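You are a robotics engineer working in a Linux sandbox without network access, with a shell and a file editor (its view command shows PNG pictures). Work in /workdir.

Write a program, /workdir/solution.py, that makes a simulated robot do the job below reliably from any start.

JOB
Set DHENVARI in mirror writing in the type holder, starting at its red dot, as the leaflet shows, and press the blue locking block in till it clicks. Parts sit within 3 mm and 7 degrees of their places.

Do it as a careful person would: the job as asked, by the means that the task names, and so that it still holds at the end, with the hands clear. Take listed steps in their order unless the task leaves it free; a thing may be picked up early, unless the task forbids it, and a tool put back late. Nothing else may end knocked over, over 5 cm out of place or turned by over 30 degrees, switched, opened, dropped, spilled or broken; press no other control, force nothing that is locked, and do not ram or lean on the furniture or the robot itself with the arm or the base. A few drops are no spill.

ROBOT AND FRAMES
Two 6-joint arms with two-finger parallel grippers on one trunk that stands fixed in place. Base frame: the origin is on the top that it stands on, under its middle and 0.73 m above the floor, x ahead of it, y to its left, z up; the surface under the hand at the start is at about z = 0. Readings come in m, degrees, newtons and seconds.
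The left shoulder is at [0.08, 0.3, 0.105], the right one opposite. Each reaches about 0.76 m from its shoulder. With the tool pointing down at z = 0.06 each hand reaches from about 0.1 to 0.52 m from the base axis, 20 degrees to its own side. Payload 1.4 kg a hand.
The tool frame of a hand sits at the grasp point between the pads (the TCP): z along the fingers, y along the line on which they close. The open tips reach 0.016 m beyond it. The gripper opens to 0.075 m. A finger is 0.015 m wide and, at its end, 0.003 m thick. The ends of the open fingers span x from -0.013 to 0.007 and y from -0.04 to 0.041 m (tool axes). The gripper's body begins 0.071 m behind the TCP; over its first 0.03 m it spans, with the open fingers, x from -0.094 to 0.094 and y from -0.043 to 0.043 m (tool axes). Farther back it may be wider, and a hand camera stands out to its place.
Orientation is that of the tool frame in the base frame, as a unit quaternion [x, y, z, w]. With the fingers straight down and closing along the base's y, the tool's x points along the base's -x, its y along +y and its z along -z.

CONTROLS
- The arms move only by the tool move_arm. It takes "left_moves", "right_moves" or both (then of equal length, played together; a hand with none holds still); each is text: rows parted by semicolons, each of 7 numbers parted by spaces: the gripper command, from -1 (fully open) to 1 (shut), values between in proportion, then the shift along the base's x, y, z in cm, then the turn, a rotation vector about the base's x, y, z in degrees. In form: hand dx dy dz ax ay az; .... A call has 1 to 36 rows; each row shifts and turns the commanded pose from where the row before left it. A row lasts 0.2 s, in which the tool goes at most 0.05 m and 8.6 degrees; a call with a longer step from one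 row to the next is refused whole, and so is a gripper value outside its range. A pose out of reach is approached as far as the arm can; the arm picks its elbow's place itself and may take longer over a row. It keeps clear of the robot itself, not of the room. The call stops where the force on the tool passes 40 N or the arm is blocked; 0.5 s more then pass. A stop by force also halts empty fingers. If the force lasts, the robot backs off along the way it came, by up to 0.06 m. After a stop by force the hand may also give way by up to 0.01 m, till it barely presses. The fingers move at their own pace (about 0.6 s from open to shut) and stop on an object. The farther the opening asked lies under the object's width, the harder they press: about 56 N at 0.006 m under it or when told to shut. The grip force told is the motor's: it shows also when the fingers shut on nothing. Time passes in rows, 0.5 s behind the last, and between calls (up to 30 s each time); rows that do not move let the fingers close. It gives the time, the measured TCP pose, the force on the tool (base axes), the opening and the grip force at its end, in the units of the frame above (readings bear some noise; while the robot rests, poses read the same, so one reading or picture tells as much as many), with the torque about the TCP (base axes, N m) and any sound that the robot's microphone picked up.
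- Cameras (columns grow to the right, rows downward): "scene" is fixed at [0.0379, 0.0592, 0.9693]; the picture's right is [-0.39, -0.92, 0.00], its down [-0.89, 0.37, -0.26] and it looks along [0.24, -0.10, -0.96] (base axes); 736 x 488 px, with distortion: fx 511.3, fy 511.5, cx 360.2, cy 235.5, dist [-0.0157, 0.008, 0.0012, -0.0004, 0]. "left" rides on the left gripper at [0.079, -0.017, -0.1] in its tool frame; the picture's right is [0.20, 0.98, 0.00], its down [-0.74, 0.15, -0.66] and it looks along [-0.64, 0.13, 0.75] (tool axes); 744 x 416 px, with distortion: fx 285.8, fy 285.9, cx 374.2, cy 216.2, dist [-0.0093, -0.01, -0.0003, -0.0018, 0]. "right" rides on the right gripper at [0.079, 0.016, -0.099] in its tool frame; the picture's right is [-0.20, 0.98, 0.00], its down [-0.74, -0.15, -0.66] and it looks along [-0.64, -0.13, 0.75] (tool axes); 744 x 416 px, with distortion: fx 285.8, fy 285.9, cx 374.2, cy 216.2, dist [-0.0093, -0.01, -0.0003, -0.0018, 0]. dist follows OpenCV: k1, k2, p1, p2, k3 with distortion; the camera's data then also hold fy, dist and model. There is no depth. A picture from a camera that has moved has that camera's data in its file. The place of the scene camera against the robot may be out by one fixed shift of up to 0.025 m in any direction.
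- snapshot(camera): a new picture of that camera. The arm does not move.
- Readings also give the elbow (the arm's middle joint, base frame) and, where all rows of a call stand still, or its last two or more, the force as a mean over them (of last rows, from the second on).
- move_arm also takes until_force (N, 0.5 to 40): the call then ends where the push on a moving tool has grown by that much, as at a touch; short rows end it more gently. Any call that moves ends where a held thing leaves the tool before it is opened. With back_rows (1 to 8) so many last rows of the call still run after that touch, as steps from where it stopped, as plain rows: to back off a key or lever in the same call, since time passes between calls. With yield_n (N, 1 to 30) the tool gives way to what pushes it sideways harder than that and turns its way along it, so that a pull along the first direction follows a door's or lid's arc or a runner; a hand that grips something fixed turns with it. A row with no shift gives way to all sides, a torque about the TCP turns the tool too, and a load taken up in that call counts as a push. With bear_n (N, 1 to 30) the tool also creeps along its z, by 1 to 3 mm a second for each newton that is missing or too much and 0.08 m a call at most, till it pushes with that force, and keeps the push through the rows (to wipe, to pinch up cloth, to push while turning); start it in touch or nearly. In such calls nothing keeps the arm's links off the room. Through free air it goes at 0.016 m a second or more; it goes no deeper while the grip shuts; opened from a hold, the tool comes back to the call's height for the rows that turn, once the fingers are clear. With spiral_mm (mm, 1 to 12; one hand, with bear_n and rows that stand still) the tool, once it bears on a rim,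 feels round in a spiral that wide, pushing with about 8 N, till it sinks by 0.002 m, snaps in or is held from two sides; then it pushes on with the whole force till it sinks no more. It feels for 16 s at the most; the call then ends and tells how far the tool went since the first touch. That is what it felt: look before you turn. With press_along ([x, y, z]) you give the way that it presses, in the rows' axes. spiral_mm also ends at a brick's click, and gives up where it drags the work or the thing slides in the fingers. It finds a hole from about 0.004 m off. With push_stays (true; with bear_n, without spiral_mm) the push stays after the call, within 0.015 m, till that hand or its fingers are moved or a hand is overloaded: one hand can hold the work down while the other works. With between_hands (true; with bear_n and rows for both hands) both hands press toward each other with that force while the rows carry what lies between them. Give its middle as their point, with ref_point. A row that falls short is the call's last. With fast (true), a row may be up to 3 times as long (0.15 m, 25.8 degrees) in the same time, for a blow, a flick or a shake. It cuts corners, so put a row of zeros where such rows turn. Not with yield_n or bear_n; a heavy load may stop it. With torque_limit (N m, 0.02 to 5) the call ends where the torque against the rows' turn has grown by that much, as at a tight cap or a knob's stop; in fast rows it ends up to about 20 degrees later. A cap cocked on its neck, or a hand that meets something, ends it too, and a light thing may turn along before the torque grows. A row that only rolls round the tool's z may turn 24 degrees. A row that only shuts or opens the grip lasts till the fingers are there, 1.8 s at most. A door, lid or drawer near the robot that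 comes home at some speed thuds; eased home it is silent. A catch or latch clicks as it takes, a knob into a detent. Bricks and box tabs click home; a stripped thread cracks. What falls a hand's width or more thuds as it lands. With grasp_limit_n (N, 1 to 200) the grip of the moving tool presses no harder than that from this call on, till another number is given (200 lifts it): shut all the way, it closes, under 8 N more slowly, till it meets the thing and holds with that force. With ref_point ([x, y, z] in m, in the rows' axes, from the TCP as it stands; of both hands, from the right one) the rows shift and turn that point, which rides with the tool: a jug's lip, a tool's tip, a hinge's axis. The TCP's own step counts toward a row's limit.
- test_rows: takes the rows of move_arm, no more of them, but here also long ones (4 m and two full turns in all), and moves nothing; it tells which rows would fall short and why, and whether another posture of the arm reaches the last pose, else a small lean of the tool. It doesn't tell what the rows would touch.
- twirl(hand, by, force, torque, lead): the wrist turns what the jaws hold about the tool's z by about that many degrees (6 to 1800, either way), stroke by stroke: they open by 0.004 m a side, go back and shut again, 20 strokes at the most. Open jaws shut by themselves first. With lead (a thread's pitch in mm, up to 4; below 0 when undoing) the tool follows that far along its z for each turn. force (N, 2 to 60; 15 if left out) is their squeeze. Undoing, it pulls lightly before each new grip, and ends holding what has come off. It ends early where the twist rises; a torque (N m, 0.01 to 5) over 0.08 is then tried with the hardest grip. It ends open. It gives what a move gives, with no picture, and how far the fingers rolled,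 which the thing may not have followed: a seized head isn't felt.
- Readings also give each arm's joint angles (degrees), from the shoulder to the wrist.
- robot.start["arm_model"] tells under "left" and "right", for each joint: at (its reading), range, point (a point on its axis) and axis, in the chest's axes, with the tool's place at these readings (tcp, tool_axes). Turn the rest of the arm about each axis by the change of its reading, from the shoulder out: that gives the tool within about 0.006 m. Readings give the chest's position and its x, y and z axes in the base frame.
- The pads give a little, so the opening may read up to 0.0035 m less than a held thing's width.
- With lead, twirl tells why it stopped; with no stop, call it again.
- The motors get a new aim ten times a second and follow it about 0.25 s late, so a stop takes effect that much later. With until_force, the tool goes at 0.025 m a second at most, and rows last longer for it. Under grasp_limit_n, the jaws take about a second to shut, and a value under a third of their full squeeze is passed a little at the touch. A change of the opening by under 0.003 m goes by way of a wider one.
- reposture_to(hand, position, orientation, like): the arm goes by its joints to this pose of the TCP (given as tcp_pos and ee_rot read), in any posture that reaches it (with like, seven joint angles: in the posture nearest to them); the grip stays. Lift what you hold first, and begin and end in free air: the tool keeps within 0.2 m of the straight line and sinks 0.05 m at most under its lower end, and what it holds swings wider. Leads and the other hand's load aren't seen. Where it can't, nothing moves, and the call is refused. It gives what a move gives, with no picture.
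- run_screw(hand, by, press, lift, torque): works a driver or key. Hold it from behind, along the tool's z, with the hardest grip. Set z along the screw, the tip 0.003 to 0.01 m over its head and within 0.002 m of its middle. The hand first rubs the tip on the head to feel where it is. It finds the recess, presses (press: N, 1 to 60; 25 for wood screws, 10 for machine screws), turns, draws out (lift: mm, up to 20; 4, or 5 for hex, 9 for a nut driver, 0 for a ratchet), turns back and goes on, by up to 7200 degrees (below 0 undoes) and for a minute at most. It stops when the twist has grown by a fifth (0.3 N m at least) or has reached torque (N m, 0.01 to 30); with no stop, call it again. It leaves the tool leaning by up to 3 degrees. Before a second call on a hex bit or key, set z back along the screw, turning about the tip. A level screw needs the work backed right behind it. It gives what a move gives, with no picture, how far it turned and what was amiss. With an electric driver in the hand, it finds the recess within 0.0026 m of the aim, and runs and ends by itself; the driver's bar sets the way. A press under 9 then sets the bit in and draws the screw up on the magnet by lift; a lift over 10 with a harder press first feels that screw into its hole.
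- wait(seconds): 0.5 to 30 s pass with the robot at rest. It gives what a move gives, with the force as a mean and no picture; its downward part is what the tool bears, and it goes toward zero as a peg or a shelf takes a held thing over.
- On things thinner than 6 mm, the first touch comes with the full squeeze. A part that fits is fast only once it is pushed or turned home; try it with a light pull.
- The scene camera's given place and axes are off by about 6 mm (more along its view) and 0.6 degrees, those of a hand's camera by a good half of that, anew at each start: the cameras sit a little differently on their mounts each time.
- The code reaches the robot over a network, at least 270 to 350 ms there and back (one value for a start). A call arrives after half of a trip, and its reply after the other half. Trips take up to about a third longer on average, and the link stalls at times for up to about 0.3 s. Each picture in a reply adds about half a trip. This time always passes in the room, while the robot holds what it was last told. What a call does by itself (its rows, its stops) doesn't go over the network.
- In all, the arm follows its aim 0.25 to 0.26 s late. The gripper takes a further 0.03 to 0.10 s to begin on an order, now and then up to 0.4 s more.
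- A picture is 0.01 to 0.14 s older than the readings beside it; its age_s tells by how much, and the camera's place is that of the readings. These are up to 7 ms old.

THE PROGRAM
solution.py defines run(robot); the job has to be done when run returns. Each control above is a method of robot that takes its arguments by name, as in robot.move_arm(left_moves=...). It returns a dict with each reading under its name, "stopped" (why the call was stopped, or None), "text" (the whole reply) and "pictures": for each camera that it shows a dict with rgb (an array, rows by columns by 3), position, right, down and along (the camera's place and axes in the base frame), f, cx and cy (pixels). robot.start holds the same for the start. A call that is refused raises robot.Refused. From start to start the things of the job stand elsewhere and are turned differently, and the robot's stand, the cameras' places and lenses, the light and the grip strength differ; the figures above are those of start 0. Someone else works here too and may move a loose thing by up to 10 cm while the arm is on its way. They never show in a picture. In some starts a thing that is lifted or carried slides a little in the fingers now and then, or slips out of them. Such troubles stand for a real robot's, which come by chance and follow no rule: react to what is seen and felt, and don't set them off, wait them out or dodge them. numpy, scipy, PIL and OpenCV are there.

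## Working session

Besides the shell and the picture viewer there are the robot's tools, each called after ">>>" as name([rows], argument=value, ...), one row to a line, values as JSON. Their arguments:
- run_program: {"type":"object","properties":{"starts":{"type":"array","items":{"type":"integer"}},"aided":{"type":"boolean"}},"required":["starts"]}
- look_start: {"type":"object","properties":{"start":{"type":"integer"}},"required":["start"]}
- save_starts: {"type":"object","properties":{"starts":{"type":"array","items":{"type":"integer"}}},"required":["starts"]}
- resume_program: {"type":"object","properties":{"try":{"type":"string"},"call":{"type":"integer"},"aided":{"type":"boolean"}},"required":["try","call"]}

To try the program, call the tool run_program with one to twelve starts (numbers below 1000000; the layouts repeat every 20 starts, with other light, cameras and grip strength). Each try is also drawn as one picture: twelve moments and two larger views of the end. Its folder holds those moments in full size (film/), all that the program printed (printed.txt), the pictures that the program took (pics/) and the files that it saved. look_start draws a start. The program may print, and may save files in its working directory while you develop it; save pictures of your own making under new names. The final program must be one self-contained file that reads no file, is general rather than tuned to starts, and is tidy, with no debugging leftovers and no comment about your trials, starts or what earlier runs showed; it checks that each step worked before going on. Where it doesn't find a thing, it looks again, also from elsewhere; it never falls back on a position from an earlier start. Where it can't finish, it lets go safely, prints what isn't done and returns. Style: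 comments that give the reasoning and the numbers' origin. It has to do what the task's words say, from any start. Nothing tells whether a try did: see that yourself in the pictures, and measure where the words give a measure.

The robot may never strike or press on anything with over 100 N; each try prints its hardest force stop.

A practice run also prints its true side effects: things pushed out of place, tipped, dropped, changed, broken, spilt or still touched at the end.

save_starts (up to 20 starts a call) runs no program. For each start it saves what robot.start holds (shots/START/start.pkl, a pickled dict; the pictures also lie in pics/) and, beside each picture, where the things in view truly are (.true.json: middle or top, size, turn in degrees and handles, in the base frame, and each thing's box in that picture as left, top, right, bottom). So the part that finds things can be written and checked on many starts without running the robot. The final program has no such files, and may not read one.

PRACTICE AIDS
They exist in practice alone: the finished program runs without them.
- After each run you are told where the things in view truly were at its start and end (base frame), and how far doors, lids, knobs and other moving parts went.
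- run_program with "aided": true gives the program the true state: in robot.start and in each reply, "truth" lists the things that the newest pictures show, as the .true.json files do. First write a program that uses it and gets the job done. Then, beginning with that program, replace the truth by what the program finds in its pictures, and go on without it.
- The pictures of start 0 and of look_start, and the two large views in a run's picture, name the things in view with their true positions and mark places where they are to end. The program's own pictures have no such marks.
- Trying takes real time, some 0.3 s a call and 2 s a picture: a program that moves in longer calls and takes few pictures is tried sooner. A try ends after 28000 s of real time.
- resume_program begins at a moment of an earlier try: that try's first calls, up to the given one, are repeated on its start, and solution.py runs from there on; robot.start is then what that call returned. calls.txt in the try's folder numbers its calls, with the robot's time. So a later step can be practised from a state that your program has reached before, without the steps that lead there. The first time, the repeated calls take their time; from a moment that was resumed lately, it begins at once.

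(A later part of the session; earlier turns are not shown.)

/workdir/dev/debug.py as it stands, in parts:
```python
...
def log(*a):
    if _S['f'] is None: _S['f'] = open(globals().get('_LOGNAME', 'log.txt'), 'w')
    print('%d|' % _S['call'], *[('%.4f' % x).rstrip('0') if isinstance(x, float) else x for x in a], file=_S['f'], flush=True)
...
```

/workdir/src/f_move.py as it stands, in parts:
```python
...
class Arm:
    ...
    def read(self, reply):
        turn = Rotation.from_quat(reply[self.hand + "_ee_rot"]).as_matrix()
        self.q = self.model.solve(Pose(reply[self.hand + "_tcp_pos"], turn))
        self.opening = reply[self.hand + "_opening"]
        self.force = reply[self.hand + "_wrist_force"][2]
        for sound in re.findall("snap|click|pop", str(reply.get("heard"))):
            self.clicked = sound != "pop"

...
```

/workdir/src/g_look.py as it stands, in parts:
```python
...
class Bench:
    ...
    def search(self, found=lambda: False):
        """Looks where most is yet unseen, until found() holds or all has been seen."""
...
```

```bash
cd /workdir; cat dev/lv.py; cat dev/build.py; grep -n "truth" solution.py | head -20; for s in 2 7 16; do echo == $s; grep -n -E "PLAN block|foot block|SETBACK|EXTRA|set block|gripped block|held" runs/009_start$s/log.txt | tail -60 | cut -c1-200; done
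```

```text
import sys,re
# lv.py run from to [filter-regex]
run,a,b=sys.argv[1],int(sys.argv[2]),int(sys.argv[3]);f=sys.argv[4] if len(sys.argv)>4 else '.'
only=sys.argv[5] if len(sys.argv)>5 else None
for l in open(f'/workdir/runs/{run}/log.txt'):
    m=re.match(r'(\d+)\|',l)
    if m and a<=int(m[1])<=b and re.search(f,l):
        l=l.rstrip()
        if only and (' seen' in l or ' true' in l): l=l[:l.index('|')+6]+' '+' '.join(x for x in re.findall(r'\S+\([^)]*\)',l) if x[0] in only)
        print(re.sub(r' +',' ',l).replace('[ ','[')[:230])
import glob,sys,re
s=''.join(open(f).read() for f in sorted(glob.glob('/workdir/src/*.py')))
if sys.argv[1]=='dev':
    s+=open('/workdir/dev/debug.py').read()
    for f in sys.argv[2:]: s+=open(f).read()
else: s=''.join(l for l in s.splitlines(True) if not re.match(r'\s*log(_\w+)?\(',l) and not l.endswith('  # log\n'))
compile(s,'solution.py','exec');open('/workdir/solution.py','w').write(s);print(len(s.splitlines()),'lines')
1847:_S = dict(f=None, n=0, truth=None, org=None, rec=[], call=0)
1852:    _S['truth'] = reply.get('truth'); _S['n'] += 1
1859:    if _S['truth'] and _S['org'] is not None:
1860:        log('true', ' '.join('%s(%.0f %.0f %.0f|%.0f t%.0f)' % ('b' if 'block' in t['name'] else t['name'][7].upper(), *((np.array(t['centre']) - _S['org']) * 1e3), t['yaw'], t['tilt']) for t in _S['truth'] if ('slug' in t['name'] or 'block' in t['name']) and norm(np.array(t['centre']) - _S['org'] - finder.view.pose.p) < 0.27))
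1869:            extra = [k for k in c if k not in s.start and k not in ('taken', 'truth') and 'mean force' not in k and 'joints allow' not in k and 'stop' not in k]
1876:    _LOOKS.append(dict(k=_S['n'] - 1, call=_S['call'], pic=last['pictures'][arm.hand], p=view.pose.p.copy(), R=view.pose.R.copy(), truth=last.get('truth'), org=_S['org'], tool=(tp.p, tp.R), held=arm.held and (arm.held.kind.name, arm.held.pose.p, arm.held.pose.R), opening=arm.opening, matched=m, hand=arm.hand))
1881:    for t in robot.start.get('truth') or []:
== 2
557:275| held ? 0.00 0.67 [ 0.  -0.7 -0.6] 0.
605:297| held V 0.96 0.55 [ 0.   0.  -0.6] 0.
629:309| held V 0.85 0.72 [0.5 0.  0. ] 0.
634:311| held V 0.88 0.60 [0.  0.7 0.6] 0.
670:328| held A 0.98 0.68 [0. 0. 0.] 0.
675:330| held A 0.98 0.66 [0. 0. 0.] 0.
722:352| held R 0.94 0.71 [0. 0. 0.] 0.
727:354| held R 0.93 0.68 [0. 0. 0.] 0.
762:370| held I 0.95 0.81 [0.5 0.  0. ] 0.
767:372| held I 0.95 0.79 [0.5 0.  0. ] 0.
806:389| PLAN block left 1 -27. 0.034 0.02 1 None
819:396| gripped block 0.02 0.0198 [19.8]
822:398| held block 0.00 0.71 [ 0.  -0.7  0. ] 0.
827:400| held block 0.00 0.57 [0. 0. 0.] 0.
830:400|     foot block [-3.1  6.1 14.8] [ 0.4  6.2 -0.1]
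833:402|     foot block [-3.6 -1.1  8.9] [1.  6.2 0.5]
835:403|     foot block [-2.7 -1.1  8. ] [0.5 7.9 0.7]
837:404|     foot block [-3.4 -2.2  8.8] [-0.2  0.7  1.1]
840:406|     foot block [-3.6 -1.   9.3] [1.2 5.9 0.3]
842:407|     foot block [-2.4 -0.9  7.9] [0.5 9.  0.8]
844:408|     foot block [-3.6 -2.3  9. ] [-0.3  0.8  1.3]
846:409| SETBACK block it did not go into the slot
849:411| held block 0.00 0.71 [0. 0. 0.] 0.
867:419| PLAN block left 1 0. 0.034 0.02 1 None
879:425| gripped block 0.02 0.0201 [20.1]
882:427| held block 0.00 0.68 [0. 0. 0.] 0.
887:429| held block 0.00 0.55 [1. 0. 0.] 0.
890:429|     foot block [-2.9  4.9 15.7] [0.3 6.6 0.1]
893:431|     foot block [-3.5 -2.3  9.4] [0.3 6.3 0.2]
895:432|     foot block [-1.7 -0.8  8.8] [0.9 7.5 0.3]
897:433|     foot block [-2.9 -2.   9.5] [0.1 0.1 0.4]
900:435|     foot block [-3.2 -1.7  9.2] [0.9 5.7 0.2]
902:436|     foot block [1.2 0.5 2.5] [1.3 8.  0.3]
904:437|     foot block [-0.  -0.8  2.7] [0.9 0.4 0.2]
912:444| SETBACK block it did not click
915:446| held block 0.00 0.79 [0. 0. 0.] 0.
933:454| PLAN block left 1 0. 0.034 0.02 1 None
945:460| gripped block 0.02 0.0201 [20.1]
948:462| held block 0.00 0.71 [0. 0. 0.] 0.
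953:464| held block 0.00 0.77 [ 1.  -0.7  0. ] 0.
956:464|     foot block [-3.1  6.2 15.9] [1.1 5.8 0.3]
959:466|     foot block [-2.8 -1.7  9.3] [1.1 5.9 0.3]
961:467|     foot block [-1.4 -1.1  8.6] [ 0.4  7.2 -0.2]
963:468|     foot block [-2.5 -2.5  9.2] [-0.4  0.2 -0.2]
966:470|     foot block [-3.  -1.   9.5] [1.3 5.7 0.2]
968:471|     foot block [-1.4 -1.3  8.3] [ 0.4  8.6 -0.5]
970:472|     foot block [-2.7 -2.2  9.2] [-0.2  0.2  0. ]
972:473| SETBACK block it did not go into the slot
975:475| held block 0.00 0.74 [0. 0. 0.] 0.
989:481| PLAN block left 1 14. 0.034 0.02 1 None
1006:489| gripped block 0.02 0.0198 [19.8]
1009:491| held block 0.00 0.65 [0.5 0.  0. ] 0.
1014:493| held block 0.00 0.76 [0. 0. 0.] 0.
1017:493|     foot block [-1.6  5.5 15.5] [0.8 5.7 0.4]
1020:495|     foot block [-0.1 -1.2  6.6] [1.2 5.5 0.1]
1022:496|     foot block [0.4 0.1 1.8] [ 1.4  7.3 -0.3]
1023:497| EXTRA {'heard': 'snap'}
1025:497|     foot block [-0.3 -0.2  0.1] [ 0.5  0.6 -0. ]
1027:498|     foot block [-0.2  0.5  0.2] [0.5 0.5 0. ]
1033:501| set block True [-0.4  1.   0.   0.   0.   0. ]
== 7
325:166| held A 0.71 0.74 [0.  0.7 0.6] 0.
345:174| SETBACK A it has not come to sit in its place
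366:184| held A 0.95 0.58 [ 0.5 -0.7  0.6] 0.
371:186| held A 0.96 0.51 [0.  0.  0.6] 0.
391:194| SETBACK A it has not come to sit in its place
418:207| held R 0.52 0.67 [0.5 0.  0. ] 0.
443:220| held R 0.84 0.51 [0. 0. 0.] 0.
448:222| held R 0.82 0.60 [ 0.5 -0.7  0.6] 0.
488:240| held I 0.60 0.13 [6. 0. 0.] 0.64
493:242| held I 0.58 0.18 [0.  0.  0.6] 0.
532:259| PLAN block left 1 -14. 0.034 0.02 1 None
545:266| gripped block 0.02 0.0201 [20.1]
548:268| held block 0.00 0.55 [ 0.  -0.7  0. ] 0.
553:270| held block 0.00 0.47 [0. 0. 0.] 0.
556:270|     foot block [-2.3  5.8 16.4] [0.1 6.1 0.3]
559:272|     foot block [-3.9 -1.   9.2] [0.9 6.  0.1]
561:273|     foot block [-2.6 -0.1  8.8] [0.7 7.7 0.4]
563:274|     foot block [-3.4 -1.3  9.4] [0.2 0.5 0.7]
566:276|     foot block [-3.9 -0.9  9.3] [1.  5.5 0.2]
568:277|     foot block [-2.  -0.3  8.4] [0.7 8.3 0.5]
570:278|     foot block [-3.3 -1.7  9.4] [0.2 0.5 0.4]
572:279| SETBACK block it did not go into the slot
575:281| held block 0.00 0.59 [0. 0. 0.] 0.
589:287| PLAN block left 1 0. 0.034 0.02 1 None
608:297| gripped block 0.02 0.0197 [19.6 19.8]
611:299| held block 0.00 0.58 [0.5 0.  0. ] 0.
616:301| held block 0.00 0.61 [ 1.5 -0.7  0.6] 0.
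619:301|     foot block [-2.3  3.9 15.5] [-0.3  6.3  0.1]
622:303|     foot block [-3.5 -1.8  9.2] [0.7 6.3 0.2]
624:304|     foot block [-1.6 -0.9  8.6] [0.3 7.7 0.3]
626:305|     foot block [-2.6 -2.2  9.2] [-0.2  0.2  0.2]
629:307|     foot block [-3.8 -1.4  9.3] [0.9 5.5 0.3]
631:308|     foot block [1.5 0.4 2.1] [0.8 8.2 0.2]
633:309|     foot block [ 0.3 -0.5  2.3] [ 0.4  0.1 -0.3]
641:316| SETBACK block it did not click
644:318| held block 0.00 0.70 [0.5 0.7 0. ] 0.
662:326| PLAN block left 1 0. 0.034 0.02 1 None
674:332| gripped block 0.02 0.02 [20.]
677:334| held block 0.00 0.69 [ 1.5 -0.7  0.6] 0.02
682:336| held block 0.00 0.72 [0.5 0.  0. ] 0.
685:336|     foot block [-0.6  8.1 16.3] [0.2 6.2 0.4]
688:338|     foot block [-3.7 -0.9  9.4] [1.2 6.2 0.1]
690:339|     foot block [-3.  -1.5  8.5] [ 0.4  7.6 -0.4]
692:340|     foot block [-3.3 -1.8  9.4] [-0.1  0.1 -0.2]
695:342|     foot block [-3.9 -0.4  9.6] [1.2 5.6 0.3]
697:343|     foot block [-2.6 -0.6  8.7] [ 0.5  8.3 -0.4]
699:344|     foot block [-3.3 -1.8  9.2] [-0.2  0.6 -0.2]
701:345| SETBACK block it did not go into the slot
704:347| held block 0.00 0.69 [0.5 0.  0.6] 0.
722:355| PLAN block left 1 14. 0.034 0.02 1 None
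734:361| gripped block 0.02 0.0202 [20.2]
737:363| held block 0.00 0.56 [0.5 0.  0. ] 0.
742:365| held block 0.00 0.67 [0. 0. 0.] 0.
745:365|     foot block [-0.4  6.1 16.9] [0.4 6.3 0.3]
748:367|     foot block [-0.6 -1.7  5.5] [0.7 5.5 0.2]
750:368|     foot block [-0.  -0.3  1.9] [ 1.   7.2 -0.5]
751:369| EXTRA {'heard': 'snap'}
753:369|     foot block [-0.9 -0.9  0.1] [ 0.2  0.5 -0.1]
755:370|     foot block [-0.7 -0.2  0.3] [ 0.2  0.5 -0.1]
761:373| set block True [-0.4  0.8  0.   0.   0.  -0.6]
== 16
780:382| held block 0.00 0.77 [0.  0.7 0. ] 0.
789:386| PLAN block left 1 0. 0.034 0.02 1 None
801:392| gripped block 0.02 0.0201 [20.1]
804:394| held block 0.00 0.68 [ 0.5 -0.7  0. ] 0.
809:396| held block 0.00 0.51 [0. 0. 0.] 0.
812:396|     foot block [-3.5  4.6 15.9] [0.1 6.5 0.1]
815:398|     foot block [-3.8 -1.8  9.3] [0.8 6.2 0.2]
817:399|     foot block [-2.3 -1.1  9. ] [0.6 7.5 0.5]
819:400|     foot block [-3.1 -2.3  9.5] [0.2 0.2 0. ]
822:402|     foot block [-3.  -1.3  9.3] [0.9 5.4 0.1]
824:403|     foot block [1.6 0.4 1.8] [1.4 8.1 0.4]
826:404|     foot block [ 0.3 -0.6  1.5] [ 0.7  0.3 -0.4]
833:411| EXTRA {'heard': 'snap'}
835:412| EXTRA {'heard': 'pop'}
837:412| SETBACK block it did not click
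840:414| held block 0.00 0.78 [0. 0. 0.] 0.
858:422| PLAN block left 1 0. 0.034 0.02 1 None
876:434| gripped block 0.02 0.0203 [20.5 20.2 20.3 20.1]
879:436| held block 0.00 0.73 [0. 0. 0.] 0.
884:438| held block 0.00 0.73 [0. 0. 0.] 0.
887:438|     foot block [-2.5  6.4 15.6] [1.  5.7 0.1]
890:440|     foot block [-3.5 -2.2 10. ] [ 1.   5.9 -0.2]
892:441|     foot block [-2.2 -2.1  9. ] [ 0.2  7.7 -0.4]
894:442|     foot block [-2.5 -2.9 10.2] [-0.2  0.  -0.3]
897:444|     foot block [-3.3 -1.8  9.8] [1.1 5.6 0.1]
899:445|     foot block [-1.7 -1.5  9.1] [ 0.2  8.1 -0.3]
901:446|     foot block [-2.5 -2.7  9.8] [-0.2  0.3 -0.3]
903:447| SETBACK block it did not go into the slot
906:449| held block 0.00 0.74 [0. 0. 0.] 0.
924:457| PLAN block left 1 14. 0.034 0.02 1 None
936:463| gripped block 0.02 0.0201 [20.1]
939:465| held block 0.00 0.68 [ 0.5  0.  -0.6] 0.
944:467| held block 0.00 0.73 [0. 0. 0.] 0.
947:467|     foot block [-1.3  6.3 16.4] [0.9 5.6 0.5]
950:469|     foot block [-2.4 -1.5  9.8] [1.2 6.  0.1]
952:470|     foot block [-1.8 -2.1  9.4] [-0.1  7.9  0.1]
954:471|     foot block [-1.8 -2.3 10.4] [-1.   0.3  0. ]
957:473|     foot block [-1.8 -1.9  9.8] [0.6 5.6 0.1]
959:474|     foot block [ 0.9 -2.1  5.3] [ 0.1  8.5 -0.1]
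961:475|     foot block [ 1.2 -2.4  6. ] [-0.7 -0.   0.1]
963:476| SETBACK block it did not go into the slot
966:478| held block 0.00 0.71 [0. 0. 0.] 0.
980:484| PLAN block left 1 14. 0.034 0.02 -1 None
997:492| gripped block 0.02 0.02 [20.]
998:493| play left 12 t 1266.6 tcp [-36.4  20.4  96.6] off [-35.2 -39.   -0.1   1.5   4.  -37.5] F [4.1, -4.8, 2.4] op 0. stopped in row 9 (left hand): the held thing left the tool; the commanded pose
999:493| SETBACK block the left arm was stopped: stopped in row 9 (left hand): the held thing left the tool; the commanded pose is now the measured one
1029:508| PLAN block right 1 -41. 0.034 0.02 1 (array([-65.,   0.,  12.]), 180, 42)
1047:517| gripped block 0.02 0.02 [20.]
1050:519| held block 0.00 0.78 [0. 0. 0.] 0.
1059:523| PLAN block left 1 -14. 0.034 0.02 1 None
1072:530| gripped block 0.02 0.0201 [20.1]
1075:532| held block 0.00 0.66 [0.5 0.  0. ] 0.
1080:534| held block 0.00 0.52 [0.5 0.  0. ] 0.
1083:534|     foot block [-0.8  4.3 15.9] [ 0.   5.7 -0.1]
1086:536|     foot block [-3.3 -2.7  9.7] [ 0.5  5.6 -0.2]
1088:537|     foot block [-1.8 -1.3  9.3] [0.3 7.3 0.6]
1089:538| EXTRA {'heard': 'snap'}
1091:538|     foot block [-0.2 -0.7  0.3] [0.4 0.1 0.6]
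1093:539|     foot block [-0.  -0.2  0.4] [0.4 0.1 0.6]
1099:542| set block True [0.  0.9 0.  0.  0.  0. ]
```

View /workdir/runs/009_start16/film.png

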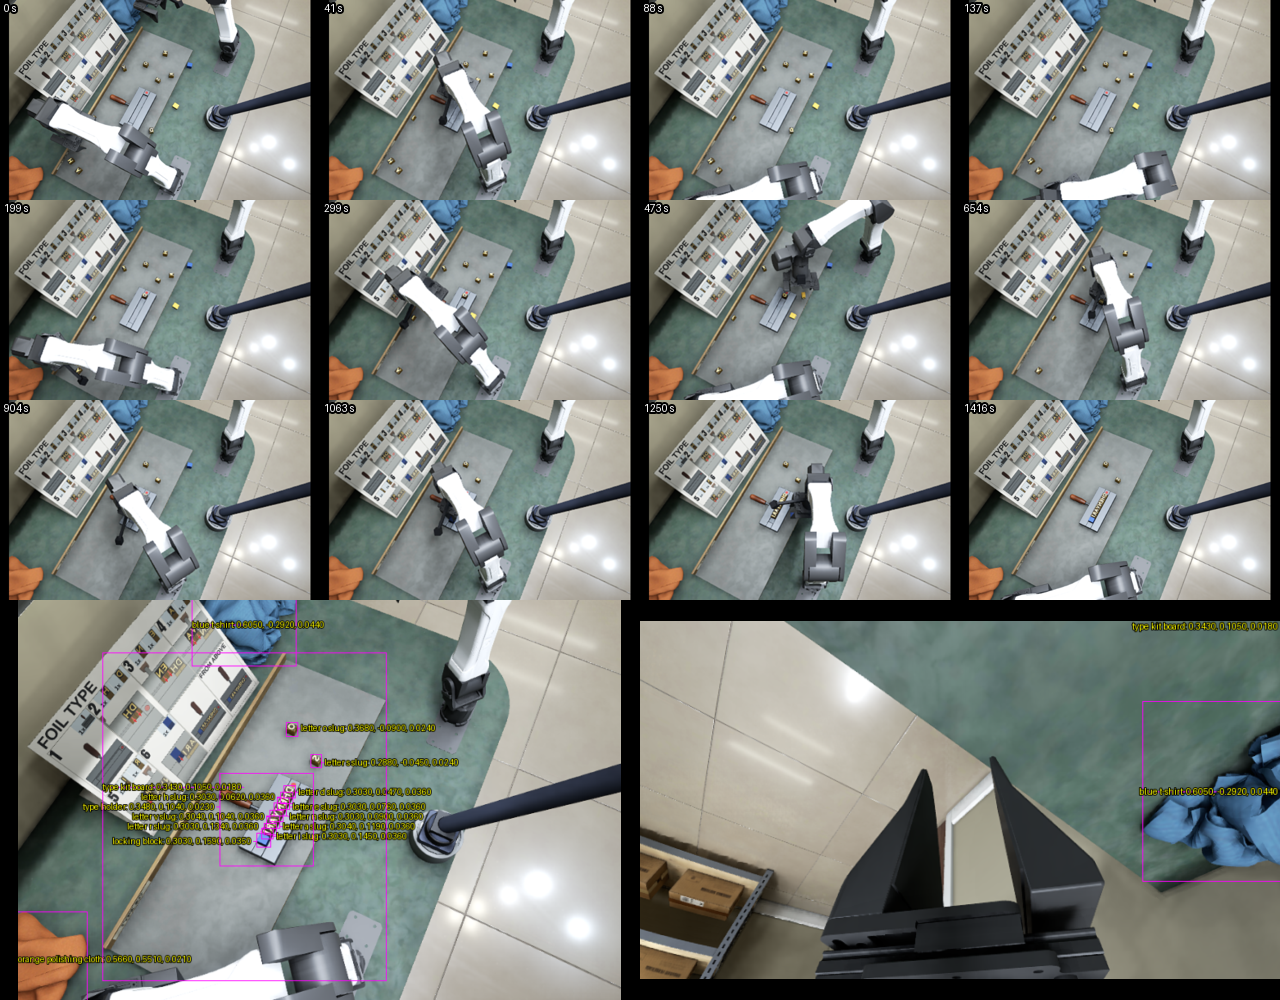

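```bash
cd /workdir; python dev/lv.py 009_start16 386 413 'PLAN|miss|play|foot|true|seen|held|EXTRA|locate' bI | cut -c1-175; cat src/e_plan.py
```

```text
386| locate left 0.85 [-0.3 -0.6 0.4 -0. 0. -0.2]
386| seen I(0.2 41.6 36.0|-90 up|0.95 0.41) block(-64.2 -0.7 22.5|-89 up|0.00 0.65)
386| true I(-0 41 36|90 t0) b(-65 -1 23|91 t0)
386| PLAN block left 1 0. 0.034 0.02 1 None
387| play left 16 t 1038.6 tcp [-65. 2.2 83.5] off [-0.7 1.4 1.5 -0. -0.1 -0.6] F [-3.3, 3.7, -1.6] op 0.0444
388| locate left 0.81 [-0.6 0.2 -0.1 -0.2 -0.1 -0.2]
388| seen I(0.1 41.2 36.0|-91 up|0.97 0.47) block(-64.7 -1.1 22.5|-89 up|0.00 0.64)
388| true I(-0 41 36|90 t0) b(-65 -1 23|91 t0)
389| play left 11 t 1043.3 tcp [-64.5 0.9 61.4] off [0.3 0.4 0.4 0.1 0.3 0.6] F [0.5, 0.5, -0.7] op 0.0342
390| play left 12 t 1046.5 tcp [-65.3 0.9 41.8] off [-0.5 0.4 0.9 -0.1 0.3 -0. ] F [-1.1, 0.4, 0.0] op 0.0342
391| locate left 0.77 [-0.4 0.5 -0.5 -0.2 -0.1 -0.1]
391| seen I(-0.1 41.2 36.0|-90 up|0.96 0.44) block(-64.7 -0.4 22.5|-88 up|0.00 0.49)
391| true I(-0 41 36|90 t0) b(-65 -1 23|91 t0)
391| grasp miss [0.7 -0.5 -0. ]
392| play left 1 t 1048.8 tcp [-64.8 1.4 41.4] off [-0.3 0.4 0.9 -0.1 0.3 -0. ] F [0.6, -1.2, -0.3] op 0.0191
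393| play left 10 t 1051.7 tcp [-1.4 60.6 96.8] off [-2.4 0.1 0.9 -0. -0.1 0.3] F [-5.2, 2.2, -2.9] op 0.0191
394| locate left 0.82 [0.4 -0.3 -0.2 -0.1 -0.1 -0.1]
394| held block 0.00 0.68 [0.5 -0.7 0. ] 0.
394| seen 
394| true I(-0 41 36|90 t0) b(-3 57 78|90 t5)
395| play left 12 t 1056.5 tcp [-0.2 60.4 69.5] off [-1.1 -0.2 -0.4 0. 0.5 0. ] F [-1.2, 0.4, -1.5] op 0.0191
396| locate left 0.81 [0.4 -0.1 -0.5 -0.1 -0.2 0.1]
396| held block 0.00 0.51 [0. 0. 0.] 0.
396| seen 
396| true I(-0 41 36|90 t0) b(-2 58 50|90 t6)
396| foot block [-3.5 4.6 15.9] [0.1 6.5 0.1]
397| play left 14 t 1061.3 tcp [-1.7 53.8 66.6] off [-2.7 5.2 0.8 1. 0.5 -0. ] F [-3.3, 3.5, -1.7] op 0.0191
398| play left 5 t 1063.1 tcp [-0.7 54.4 62.1] off [-1.6 2.8 7.3 0.8 0.1 0.2] F [2.2, -1.3, 3.2] op 0.0191
398| foot block [-3.8 -1.8 9.3] [0.8 6.2 0.2]
399| play left 14 t 1066.8 tcp [1.5 55.1 61.7] off [-11.5 3.6 10.9 0.6 1.5 0.5] F [-4.1, 0.1, 3.9] op 0.0191
399| foot block [-2.3 -1.1 9. ] [0.6 7.5 0.5]
400| play left 6 t 1068.8 tcp [-3. 54.2 62.5] off [-2.9 2.6 17.5 0.2 0.2 0. ] F [1.5, -1.0, 12.6] op 0.0191
400| foot block [-3.1 -2.3 9.5] [0.2 0.2 0. ]
401| play left 4 t 1070.5 tcp [-1.9 55.3 68.3] off [-2.8 3.7 0.5 1.1 -0.3 0.1] F [-6.4, 3.2, -2.6] op 0.0191
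402| play left 5 t 1072.3 tcp [-0.2 54.8 62.2] off [-1.2 3.2 7.4 0.9 -0.6 0.1] F [2.8, -2.0, 4.3] op 0.0191
402| foot block [-3. -1.3 9.3] [0.9 5.4 0.1]
403| play left 14 t 1076. tcp [5.7 56.3 54.6] off [-11.2 4.7 3.8 1.4 2.1 0.3] F [-1.5, 0.1, 1.4] op 0.0191
403| foot block [1.6 0.4 1.8] [1.4 8.1 0.4]
404| play left 6 t 1078. tcp [0.5 55.6 54.5] off [0.6 4. 9.5 0.7 0.3 -0.4] F [4.0, -1.2, 5.3] op 0.0191
404| foot block [0.3 -0.6 1.5] [0.7 0.3 -0.4]
405| play left 3 t 1079.5 tcp [0.5 56.1 54.2] off [0.6 1.6 17.2 0.3 -0.7 -0.2] F [2.9, -2.6, 12.0] op 0.0191
406| play left 3 t 1081. tcp [0.4 56.2 53.7] off [0.4 1.7 24.8 0.2 -1.1 -0.2] F [2.8, -1.5, 18.3] op 0.0191
407| play left 3 t 1082.4 tcp [0.3 56.2 53.4] off [0.3 1.7 32.4 -0.1 -1.5 -0.2] F [0.8, -2.1, 21.8] op 0.0191
408| play left 3 t 1083.9 tcp [0.5 56.7 53. ] off [0.5 2.2 40. -0.2 -1.9 -0.2] F [-1.9, -0.1, 23.8] op 0.0191
409| play left 3 t 1085.3 tcp [-1.8 57.7 48.9] off [-1.7 3.2 43.9 0.4 -1.5 -0.1] F [-1.3, -0.8, 29.7] op 0.0191
410| play left 3 t 1086.8 tcp [-1.7 57.9 48.7] off [-1.6 3.3 48. 0.4 -1.7 -0.1] F [-2.0, -1.2, 30.7] op 0.0191
411| EXTRA {'heard': 'snap'}
411| play left 3 t 1088.2 tcp [-1.6 58. 48.6] off [-1.5 3.4 51.2 0.4 -1.7 -0.1] F [-1.5, 0.8, 34.2] op 0.0191
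412| EXTRA {'heard': 'pop'}
412| play left 4 t 1089.9 tcp [0.4 57.1 54.1] off [2. -0.9 10.6 -0.3 -1.1 -0.1] F [1.1, -1.1, 7.8] op 0.0191
413| play left 12 t 1093.2 tcp [-64.7 -0.4 93.9] off [2.4 -0.5 -1.1 -0.1 -0.9 -0.5] F [2.3, -0.2, -0.1] op 0.0191


# ------------------------------------------------------------------------------- planning
FULLY_OPEN = 75 * MM
HOVER = 66 * MM                           # height of the lowest point in transit: 18 mm over the set type
PAD = np.array([-1.5, 0, 9]) * MM         # middle of the pads' gripping end, in tool axes
SHALLOW_TIPS = HOLDER_TOP - SLOT_FLOOR + 3 * MM   # tips this high on a part stay clear of the holder
STEEPEST = 42 * DEG                       # beyond this tilt the gripper's body would meet the table
TYPE_AXES = rot_z(-90 * DEG)              # letters stand up toward the handle
SPOTS = np.array([(x, y * 0.05, 0) for x in (-0.125, -0.065, -0.02, 0.025, 0.07) for y in range(-6, 7)])


def gripper_points():
    """Points on the shut gripper (tool axes), the side each opens to, and the room each needs."""
    rows = []
    for z in np.array([16, 12, 8, 4, 0, -5, -11, -18, -26, -35, -44, -54, -66]) * MM:
        x0, x1, thick = (np.interp(-z, -FINGER_SECTIONS[:, 0], FINGER_SECTIONS[:, i]) for i in (1, 2, 3))
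        count = min(int((x1 - x0) / (4.5 * MM)) + 2, 7)
        rows += [(x, side * y, z, side, max(-z, 0) / 15)
                 for x in np.linspace(x0, x1, count) for y in (0, thick) for side in (-1, 1)]
    # Out of the cameras' sight, each finger has a heel that is the first to meet the table.
    rows += [(x * MM, side * y * MM, z * MM, side, 3 * MM) for x, z in ((-96, -52), (-72, -42))
             for y in (0, 14, 27) for side in (-1, 1)]
    across = np.linspace(-46, 46, 7) * MM
    rows += [(x * MM, y, -68 * MM, 0, 4 * MM) for x in (-94, -75, -55, -30, 5) for y in across]
    rows += [(x * MM, y, z * MM, 0, 4 * MM) for x, z in ((94, -85), (62, -80), (100, -110), (-94, -105), (-90, -170))
             for y in across]
    rows = np.array(rows)
    return rows[:, :3], rows[:, 3:4] * (0, 0.5, 0), rows[:, 4]


GRIPPER_POINTS, GRIPPER_SIDES, GRIPPER_ROOM = gripper_points()


def lowest_point(R, held=None):
    """Height of the lowest point of the gripper and its load over the TCP."""
    points = GRIPPER_POINTS if held is None else np.vstack([GRIPPER_POINTS, held.corners()])
    return (points @ R[2]).min()


def lowest_fingertip(R):
    return (GRIPPER_POINTS[GRIPPER_POINTS[:, 2] > 0] @ R[2]).min()


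def hovering(tool, held=None):
    return Pose((*tool.p[:2], HOVER - lowest_point(tool.R, held)), tool.R)


class Room:
    """Boxes that the gripper must keep out of; their sizes include the room to be left."""

    def __init__(self, robot_frame, parts):
        def upright(x, y, top, room):
            return Pose((np.mean(x), np.mean(y), 0)), np.array([np.ptp(x), np.ptp(y), 2 * top]) / 2 + room

        boxes = [upright((-1, 1), (-1, 1), 0, 1 * MM),
                 upright(BOARD_X, (-BOARD_HALF_Y, BOARD_HALF_Y), BOARD_TOP, 1.4 * MM),
                 upright((-HOLDER_HALF[0], HOLDER_HALF[0]), (-HOLDER_HALF[1], HOLDER_HALF[1]), HOLDER_TOP, 1.4 * MM),
                 upright((0.04, 0.132), (-0.011, 0.011), HOLDER_TOP, 2 * MM),
                 upright((RAIL_X, BOARD_X[1]), (-BOARD_HALF_Y, BOARD_HALF_Y), RAIL_TOP, 2 * MM),
                 # The leaflet leans back by 27 degrees from behind the rail; cloths lie beside it.
                 (Pose((BOARD_X[1], 0, 0), rot([0, 25 * DEG, 0])) * Pose((0.5, 0, 0)), (0.5, 1, 1))]
        # The scene camera's mast and the arms' own feet.
        boxes += [(robot_frame * Pose(place), (half, half, 0.3))
                  for place, half in (((0.015, 0, 0), 0.052), ((0.05, 0.3, 0), 0.065), ((0.05, -0.3, 0), 0.065))]
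        boxes += [(part.pose, part.kind.size / 2 + 2.5 * MM) for part in parts]
        self.parts = list(parts)
        self.centres = np.array([pose.p for pose, _ in boxes])
        self.axes = np.array([pose.R for pose, _ in boxes])
        self.halves = np.array([half for _, half in boxes])

    def distances(self, points):
        """Each point's distance from the nearest box (negative inside one)."""
        beyond = np.abs((points - self.centres[:, None]) @ self.axes) - self.halves[:, None]
        return (norm(np.maximum(beyond, 0)) + np.minimum(beyond.max(-1), 0)).min(0)

    def clearance(self, tool, jaws):
        return (self.distances(tool.apply(GRIPPER_POINTS + jaws * GRIPPER_SIDES)) - GRIPPER_ROOM).min()

    def free_spots(self):
        """Level places to put a part down on, well apart from the other parts."""
        spots = SPOTS + ground(SPOTS)[:, None] * UP
        ring = np.array([rot_z(step * 45 * DEG)[:, 0] for step in range(8)]) * 22 * MM
        level = (ground(spots[:, None] + ring) == spots[:, 2:]).all(1) & (spots[:, 2] <= BOARD_TOP)
        return [spot for spot in spots[level] if all(norm((part.pose.p - spot)[:2]) > 45 * MM for part in self.parts)]


class Grasp:
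    """One way for an arm to hold a part."""

    def __init__(self, arm, part, tool, tilt):
        self.arm, self.tool, self.tilt = arm, tool, tilt
        self.held = Part(part.kind, tool.inverse() * part.pose)
        self.axis = np.argmax(np.abs(self.held.pose.R[1]))   # the part's axis that the jaws close along
        self.width = part.kind.size[self.axis]
        self.span = np.ptp(self.held.corners()[:, 1])        # more than the width if the grasp is skew
        self.jaws = self.span + 14 * MM
        self.for_slot = self.axis == 1 and part.upright() and abs(tilt) < 35 * DEG
        self.goal = None   # the (spot, yaw, tilt) to put the part down with; None for the slot
        self.lean = 1      # toward which of the slot's walls the part will lean

    @classmethod
    def square(cls, arm, part, axis, side, tilt):
        """The grasp with the jaws along one of the part's level axes."""
        kind, pose = part.kind, part.pose
        closing = side * pose.R[:, axis]
        R = pointing_down(np.arctan2(-closing[0], closing[1]), tilt)
        foot, p = pose.p[2] - half_height(kind, pose.R), pose.p - R @ PAD
        p[2] = max(p[2], foot + 2.5 * MM - lowest_fingertip(R))
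        if cls(arm, part, Pose(p, R), tilt).for_slot:
            # No finger may stand out beyond the side (+x) that is to meet the slug before it.
            p[2] = foot + SHALLOW_TIPS - lowest_fingertip(R)
            fingers = GRIPPER_POINTS @ R.T + p - pose.p
            fingers = fingers[fingers[:, 2] < foot + 25 * MM - pose.p[2]]
            p -= max((fingers @ pose.R[:, 0]).max() - kind.size[0] / 2 + 1.5 * MM, 0) * pose.R[:, 0]
        return cls(arm, part, Pose(p, R), tilt)

    def toward(self, goal):
        other = copy.copy(self)
        other.goal = goal
        return other

    def style(self):
        """What tells this grasp from the others of the same part."""
        return (self.arm.hand, self.held.kind.name, *np.round(self.held.pose.R.ravel(), 1))

    def trouble(self, room, tool, spare):
        """How awkward it is to have the part at this tool pose, or None if it cannot be done."""
        margin = self.arm.margin(tool)
        if margin < spare or self.arm.margin(hovering(tool, self.held)) < spare:
            return None
        for play, cost in ((14 * MM, 0), (8 * MM, 3)):
            if room.clearance(tool, self.span + play) > 0:
                return cost + max(1 - margin / (12 * DEG), 0), self.span + play
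        return None

    def reaches_slot(self, place):
        """Whether the arm can go through all of the seating; chooses the side to lean to."""
        def margin(lean):
            poses = [seating_pose(self.held, place, *step) for step in
                     ((-3 * lean, 8, 0, 6 * lean), (14 * lean, 8, -2, 6 * lean), (0, -14, 0, 0, 3), (0, 0, -30))]
            return min(self.arm.margin(pose) for pose in poses + [hovering(poses[0], self.held)])

        if not self.for_slot:
            return False
        self.lean = 1 if margin(1) > min(margin(-1), 10 * DEG) else -1
        return margin(self.lean) > 4 * DEG


def seating_pose(held, place, x, y, z, across=0.0, along=0.0):
    """The tool's pose with the part's foot so many mm from its place, its top leaning by degrees to +x and +y."""
    foot = Pose(-held.kind.size[2] / 2 * UP)
    R = rot(np.array([-along, across, 0]) * DEG) @ TYPE_AXES
    return Pose(place + foot.p + np.array([x, y, z]) * MM, R) * (held.pose * foot).inverse()


def put_pose(held, spot, yaw, tilt):
    """The tool's pose that has the held part on the spot."""
    R = pointing_down(yaw, tilt)
    return Pose(spot + half_height(held.kind, R @ held.pose.R) * UP - R @ held.pose.p, R)


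def plan_move(arms, room, part, place, failed):
    """The first move on the best way to get a part into the slot at place (None: just face up).

    A hand rolls only 236 degrees, and each arm reaches only some of the slot, so a part may
    have to be put down and taken anew. A lying part is stood up by taking it with the hand
    tilted one way and putting it down tilted the other. Returns the grasp, or None if there is
    no way. Grasps count as the more awkward the more often their style is listed in failed."""
    queue, order, done = [], itertools.count(), set()
    kind, spots = part.kind, room.free_spots()

    def push(cost, step, *arguments):
        heapq.heappush(queue, (cost, next(order), step, arguments))

    def rest(cost, pose, first):
        if place is None and pose.R[2, 2] > 0.9:
            return first
        for arm, axis, side, tilt in itertools.product(arms, range(3), (1, -1), (0, 14, -14, 27, -27, 41, -41)):
            if abs(pose.R[2, axis]) < 0.5:
                push(cost + abs(tilt) / 14, take, pose, (arm, axis, side, tilt * DEG), first)

    def take(cost, pose, choice, first):
        arm, axis, side, tilt = choice
        key = (arm.hand, axis, side, tilt, *np.round(pose.R[2]))
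        if key in done:
            return None
        grasp = Grasp.square(arm, Part(kind, pose), axis, side, tilt)
        trouble = grasp.trouble(room, grasp.tool, (8 if first else 4) * DEG)
        if trouble:
            done.add(key)
            cost, grasp.jaws = cost + trouble[0] + 4 * failed.count(grasp.style()) ** 2, trouble[1]
            if place is not None and grasp.reaches_slot(place):
                push(cost, lambda _: first or grasp)
            # Every further move is one more chance to drop the part, so it counts the most.
            tilts = [tilt] + ([tilt - np.sign(tilt) * 90 * DEG] if abs(tilt) > 35 * DEG else [])
            for spot, step, new_tilt in itertools.product(spots, range(12), tilts):
                way = norm(spot - pose.p) + norm(spot[:2] - (-0.05, 0))
                push(cost + 10 + 3 * way, put, grasp, (spot, step * 30 * DEG, new_tilt), first)

    def put(cost, grasp, goal, first):
        spot, yaw, tilt = goal
        pose = put_pose(grasp.held, spot, yaw, tilt) * grasp.held.pose
        key = (*spot, *np.round(pose.R.ravel(), 1))
        # A part let go a few degrees short of upright drops onto its foot.
        goal = (spot, yaw, np.clip(tilt, -STEEPEST, STEEPEST))
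        trouble = key not in done and grasp.trouble(room, put_pose(grasp.held, *goal), 8 * DEG)
        if trouble:
            done.add(key)
            push(cost + trouble[0], rest, pose, first or grasp.toward(goal))

    for turn in range(1 + kind.symmetric):
        push(0, rest, part.pose * Pose(R=rot_z(turn * np.pi)), None)
    while queue and queue[0][0] < 70:
        cost, _, step, arguments = heapq.heappop(queue)
        result = step(cost, *arguments)
        if result:
            return result
    return None


def plan_aside(room, grasp, near):
    """The nearest free place for a held part, the same way up as it was taken: (spot, yaw, tilt), or None."""
    for spot in sorted(room.free_spots(), key=lambda spot: norm(spot - near) + norm(spot[:2] - (-0.05, 0)) / 2):
        goals = [(spot, step * 30 * DEG, grasp.tilt) for step in range(12)]
        troubles = [grasp.trouble(room, put_pose(grasp.held, *goal), 8 * DEG) or (np.inf,) for goal in goals]
        if min(troubles)[0] < 1:
            return goals[troubles.index(min(troubles))]
    return None


def plan_rescue(arms, room, part, failed):
    """Gets a part out of the way or out of a tight corner with any grasp at all, even a skew one."""
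    points = part.corners()
    tips = max(points[:, 2].max() - 10 * MM, points[:, 2].min() + 2.5 * MM)
    flattest = part.pose.R[:, np.argmin(np.abs(part.pose.R[2]))]
    options = []
    for arm, step, tilt, aside in itertools.product(arms, range(36), (0, -14, 14, -27, 27, -38), (0, -4, 4)):
        R = pointing_down(np.arctan2(flattest[1], flattest[0]) + step * 10 * DEG, tilt * DEG)
        tool = Pose(part.pose.p - R @ PAD + np.cross(R[:, 1], UP) * aside * MM, R)
        tool.p[2] = tips - lowest_fingertip(R)
        grasp = Grasp(arm, part, tool, tilt * DEG)
        skew = np.arccos(min(abs(grasp.held.pose.R[1, grasp.axis]), 1)) / DEG
        if min(arm.margin(tool), arm.margin(hovering(tool, grasp.held))) > 4 * DEG:
            grasp.jaws = grasp.span + 7 * MM
            free = min(room.clearance(tool, grasp.jaws) / MM, 2)
            if free > -2:
                cost = skew / 25 + abs(aside) / 5 + abs(tilt) / 100 + failed.count(grasp.style()) - free
                options.append((cost, grasp))
    for _, grasp in sorted(options, key=lambda option: option[0])[:10]:
        goal = plan_aside(room, grasp, part.pose.p)
        if goal:
            return grasp.toward(goal)
    return None
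```

```bash
cd /workdir; grep -n "FINGER_SECTIONS =" -A8 src/*.py | head -20; cat > dev/blk.py <<'E'
import sys,re,glob
for d in sorted(glob.glob(f'/workdir/runs/{sys.argv[1]}_start*')):
    L=open(d+'/log.txt').read().splitlines()
    on=False;out=''
    for i,l in enumerate(L):
        if 'PLAN block' in l and l.endswith('None'):
            on=True;out=d[-7:]+' '+' '.join(l.split()[3:4]+l.split()[5:6]+l.split()[8:9])+' |';F=[]
        elif on and 'foot block' in l:
            v=re.findall(r'-?\d+\.\d*',l.split('block')[1]);out+=' (%s)'%' '.join(v[:3])
        elif on and 'play' in l: 
            F=re.search(r'F \[(.*?)\]',l)[1].split(',')[2]
            if 'heard' in L[i-1]: out+=' *'+L[i-1].split("'")[3]+F
        elif on and ('SETBACK' in l or 'set block' in l):
            on=False;print(out,'FAIL' if 'SETB' in l else '')
E
python dev/blk.py 009
```

```text
src/b_geom.py:79:FINGER_SECTIONS = np.array([(16, -5, 3, 2), (0, -12, 6, 6), (-30, -40, 7, 16),
src/b_geom.py-80-                            (-52, -80, 7, 27), (-66, -90, 7, 27)]) * MM
src/b_geom.py-81-BODY_BOX = np.array([(-94, 2), (-46, 46), (-101, -68)]) * MM
src/b_geom.py-82-
src/b_geom.py-83-
src/b_geom.py-84-def gripper_hulls(opening):
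src/b_geom.py-85-    """Corner points (tool axes) of the two fingers and of the body."""
src/b_geom.py-86-    fingers = [np.array([(x, side * (opening / 2 + y), z) for z, x0, x1, thick in FINGER_SECTIONS
src/b_geom.py-87-                         for x in (x0, x1) for y in (0, thick)]) for side in (-1, 1)]
_start0 right 0. -1 | (-1. 2.7 13.1) (-1.8 -0.9 8.3) (1.9 1.8 1.8) (0. -0. 0.7) *snap 6.9 (-0.2 1.3 0.1) 
start10 right -14. 1 | (-3.5 3.4 16.1) (-0.8 -0.8 5.5) (0.4 -0.4 2.6) *snap 5.2 (-1.3 1.3 0.5) (-2.1 2.1 0.6) 
start11 right -14. 1 | (-1.9 3.1 16.1) (-2.8 -2.3 9.1) (1. -1.5 2.2) *snap 5.1 (-0.9 0.4 -0.1) (-0.5 0.2 -0.2) 
start12 right -27. 1 | (-4.4 2.1 9.3) (-3. -0.4 8.4) (2.5 -0.5 6.3) (-0.2 1.8 0.1) *snap 6.9 (-0.7 2.5 -0.7) 
start16 left 0. 1 | (-3.5 4.6 15.9) (-3.8 -1.8 9.3) (-2.3 -1.1 9.) (-3.1 -2.3 9.5) (-3. -1.3 9.3) (1.6 0.4 1.8) (0.3 -0.6 1.5) *snap 34.2 *pop 7.8 FAIL
start16 left 0. 1 | (-2.5 6.4 15.6) (-3.5 -2.2 10.) (-2.2 -2.1 9.) (-2.5 -2.9 10.2) (-3.3 -1.8 9.8) (-1.7 -1.5 9.1) (-2.5 -2.7 9.8) FAIL
start16 left 14. 1 | (-1.3 6.3 16.4) (-2.4 -1.5 9.8) (-1.8 -2.1 9.4) (-1.8 -2.3 10.4) (-1.8 -1.9 9.8) (0.9 -2.1 5.3) (1.2 -2.4 6.) FAIL
start16 left 14. -1 | FAIL
start16 left -14. 1 | (-0.8 4.3 15.9) (-3.3 -2.7 9.7) (-1.8 -1.3 9.3) *snap 6.8 (-0.2 -0.7 0.3) (-0. -0.2 0.4) 
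start17 right -14. 1 | (-4.1 3.5 14.1) (-2.8 -2.6 9.5) (2.8 -1.5 2.2) (0.5 -0.1 1.2) *snap 7.2 (1.2 0.4 0.1) 
start19 left 0. 1 | (-1.5 5.1 16.3) (0.4 -0.8 7.1) (0.6 -0.4 1.1) *snap 7.2 (1. 0.3 -0.6) (1. 1.1 -0.7) 
_start2 left -27. 1 | (-3.1 6.1 14.8) (-3.6 -1.1 8.9) (-2.7 -1.1 8.) (-3.4 -2.2 8.8) (-3.6 -1. 9.3) (-2.4 -0.9 7.9) (-3.6 -2.3 9.) FAIL
_start2 left 0. 1 | (-2.9 4.9 15.7) (-3.5 -2.3 9.4) (-1.7 -0.8 8.8) (-2.9 -2. 9.5) (-3.2 -1.7 9.2) (1.2 0.5 2.5) (-0. -0.8 2.7) FAIL
_start2 left 0. 1 | (-3.1 6.2 15.9) (-2.8 -1.7 9.3) (-1.4 -1.1 8.6) (-2.5 -2.5 9.2) (-3. -1. 9.5) (-1.4 -1.3 8.3) (-2.7 -2.2 9.2) FAIL
_start2 left 14. 1 | (-1.6 5.5 15.5) (-0.1 -1.2 6.6) (0.4 0.1 1.8) *snap 7.1 (-0.3 -0.2 0.1) (-0.2 0.5 0.2) 
_start3 left 0. 1 | FAIL
_start3 left 0. 1 | FAIL
_start3 left 14. 1 | (-1.1 5.6 15.) (-2. -1.2 7.9) (-0.3 0.1 1.6) *snap 7.0 (-0.8 0.1 -0.2) (-0.8 0.5 -0.1) 
_start4 right -27. 1 | (-3.7 2.9 11.) (-3.1 -1.7 8.2) (1.4 -1.8 4.3) (-0.9 0.8 0.3) *snap 9.4 (-1.5 1.1 -0.8) 
_start6 right 0. -1 | (0.8 7. 17.6) (-1.8 -0.3 2.3) (1.3 1.4 1.5) (-1. -0.2 1.) *snap 9.7 (-0.2 1.1 0.2) 
_start7 left -14. 1 | (-2.3 5.8 16.4) (-3.9 -1. 9.2) (-2.6 -0.1 8.8) (-3.4 -1.3 9.4) (-3.9 -0.9 9.3) (-2. -0.3 8.4) (-3.3 -1.7 9.4) FAIL
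_start7 left 0. 1 | (-2.3 3.9 15.5) (-3.5 -1.8 9.2) (-1.6 -0.9 8.6) (-2.6 -2.2 9.2) (-3.8 -1.4 9.3) (1.5 0.4 2.1) (0.3 -0.5 2.3) FAIL
_start7 left 0. 1 | (-0.6 8.1 16.3) (-3.7 -0.9 9.4) (-3. -1.5 8.5) (-3.3 -1.8 9.4) (-3.9 -0.4 9.6) (-2.6 -0.6 8.7) (-3.3 -1.8 9.2) FAIL
_start7 left 14. 1 | (-0.4 6.1 16.9) (-0.6 -1.7 5.5) (-0. -0.3 1.9) *snap 8.0 (-0.9 -0.9 0.1) (-0.7 -0.2 0.3) 
```

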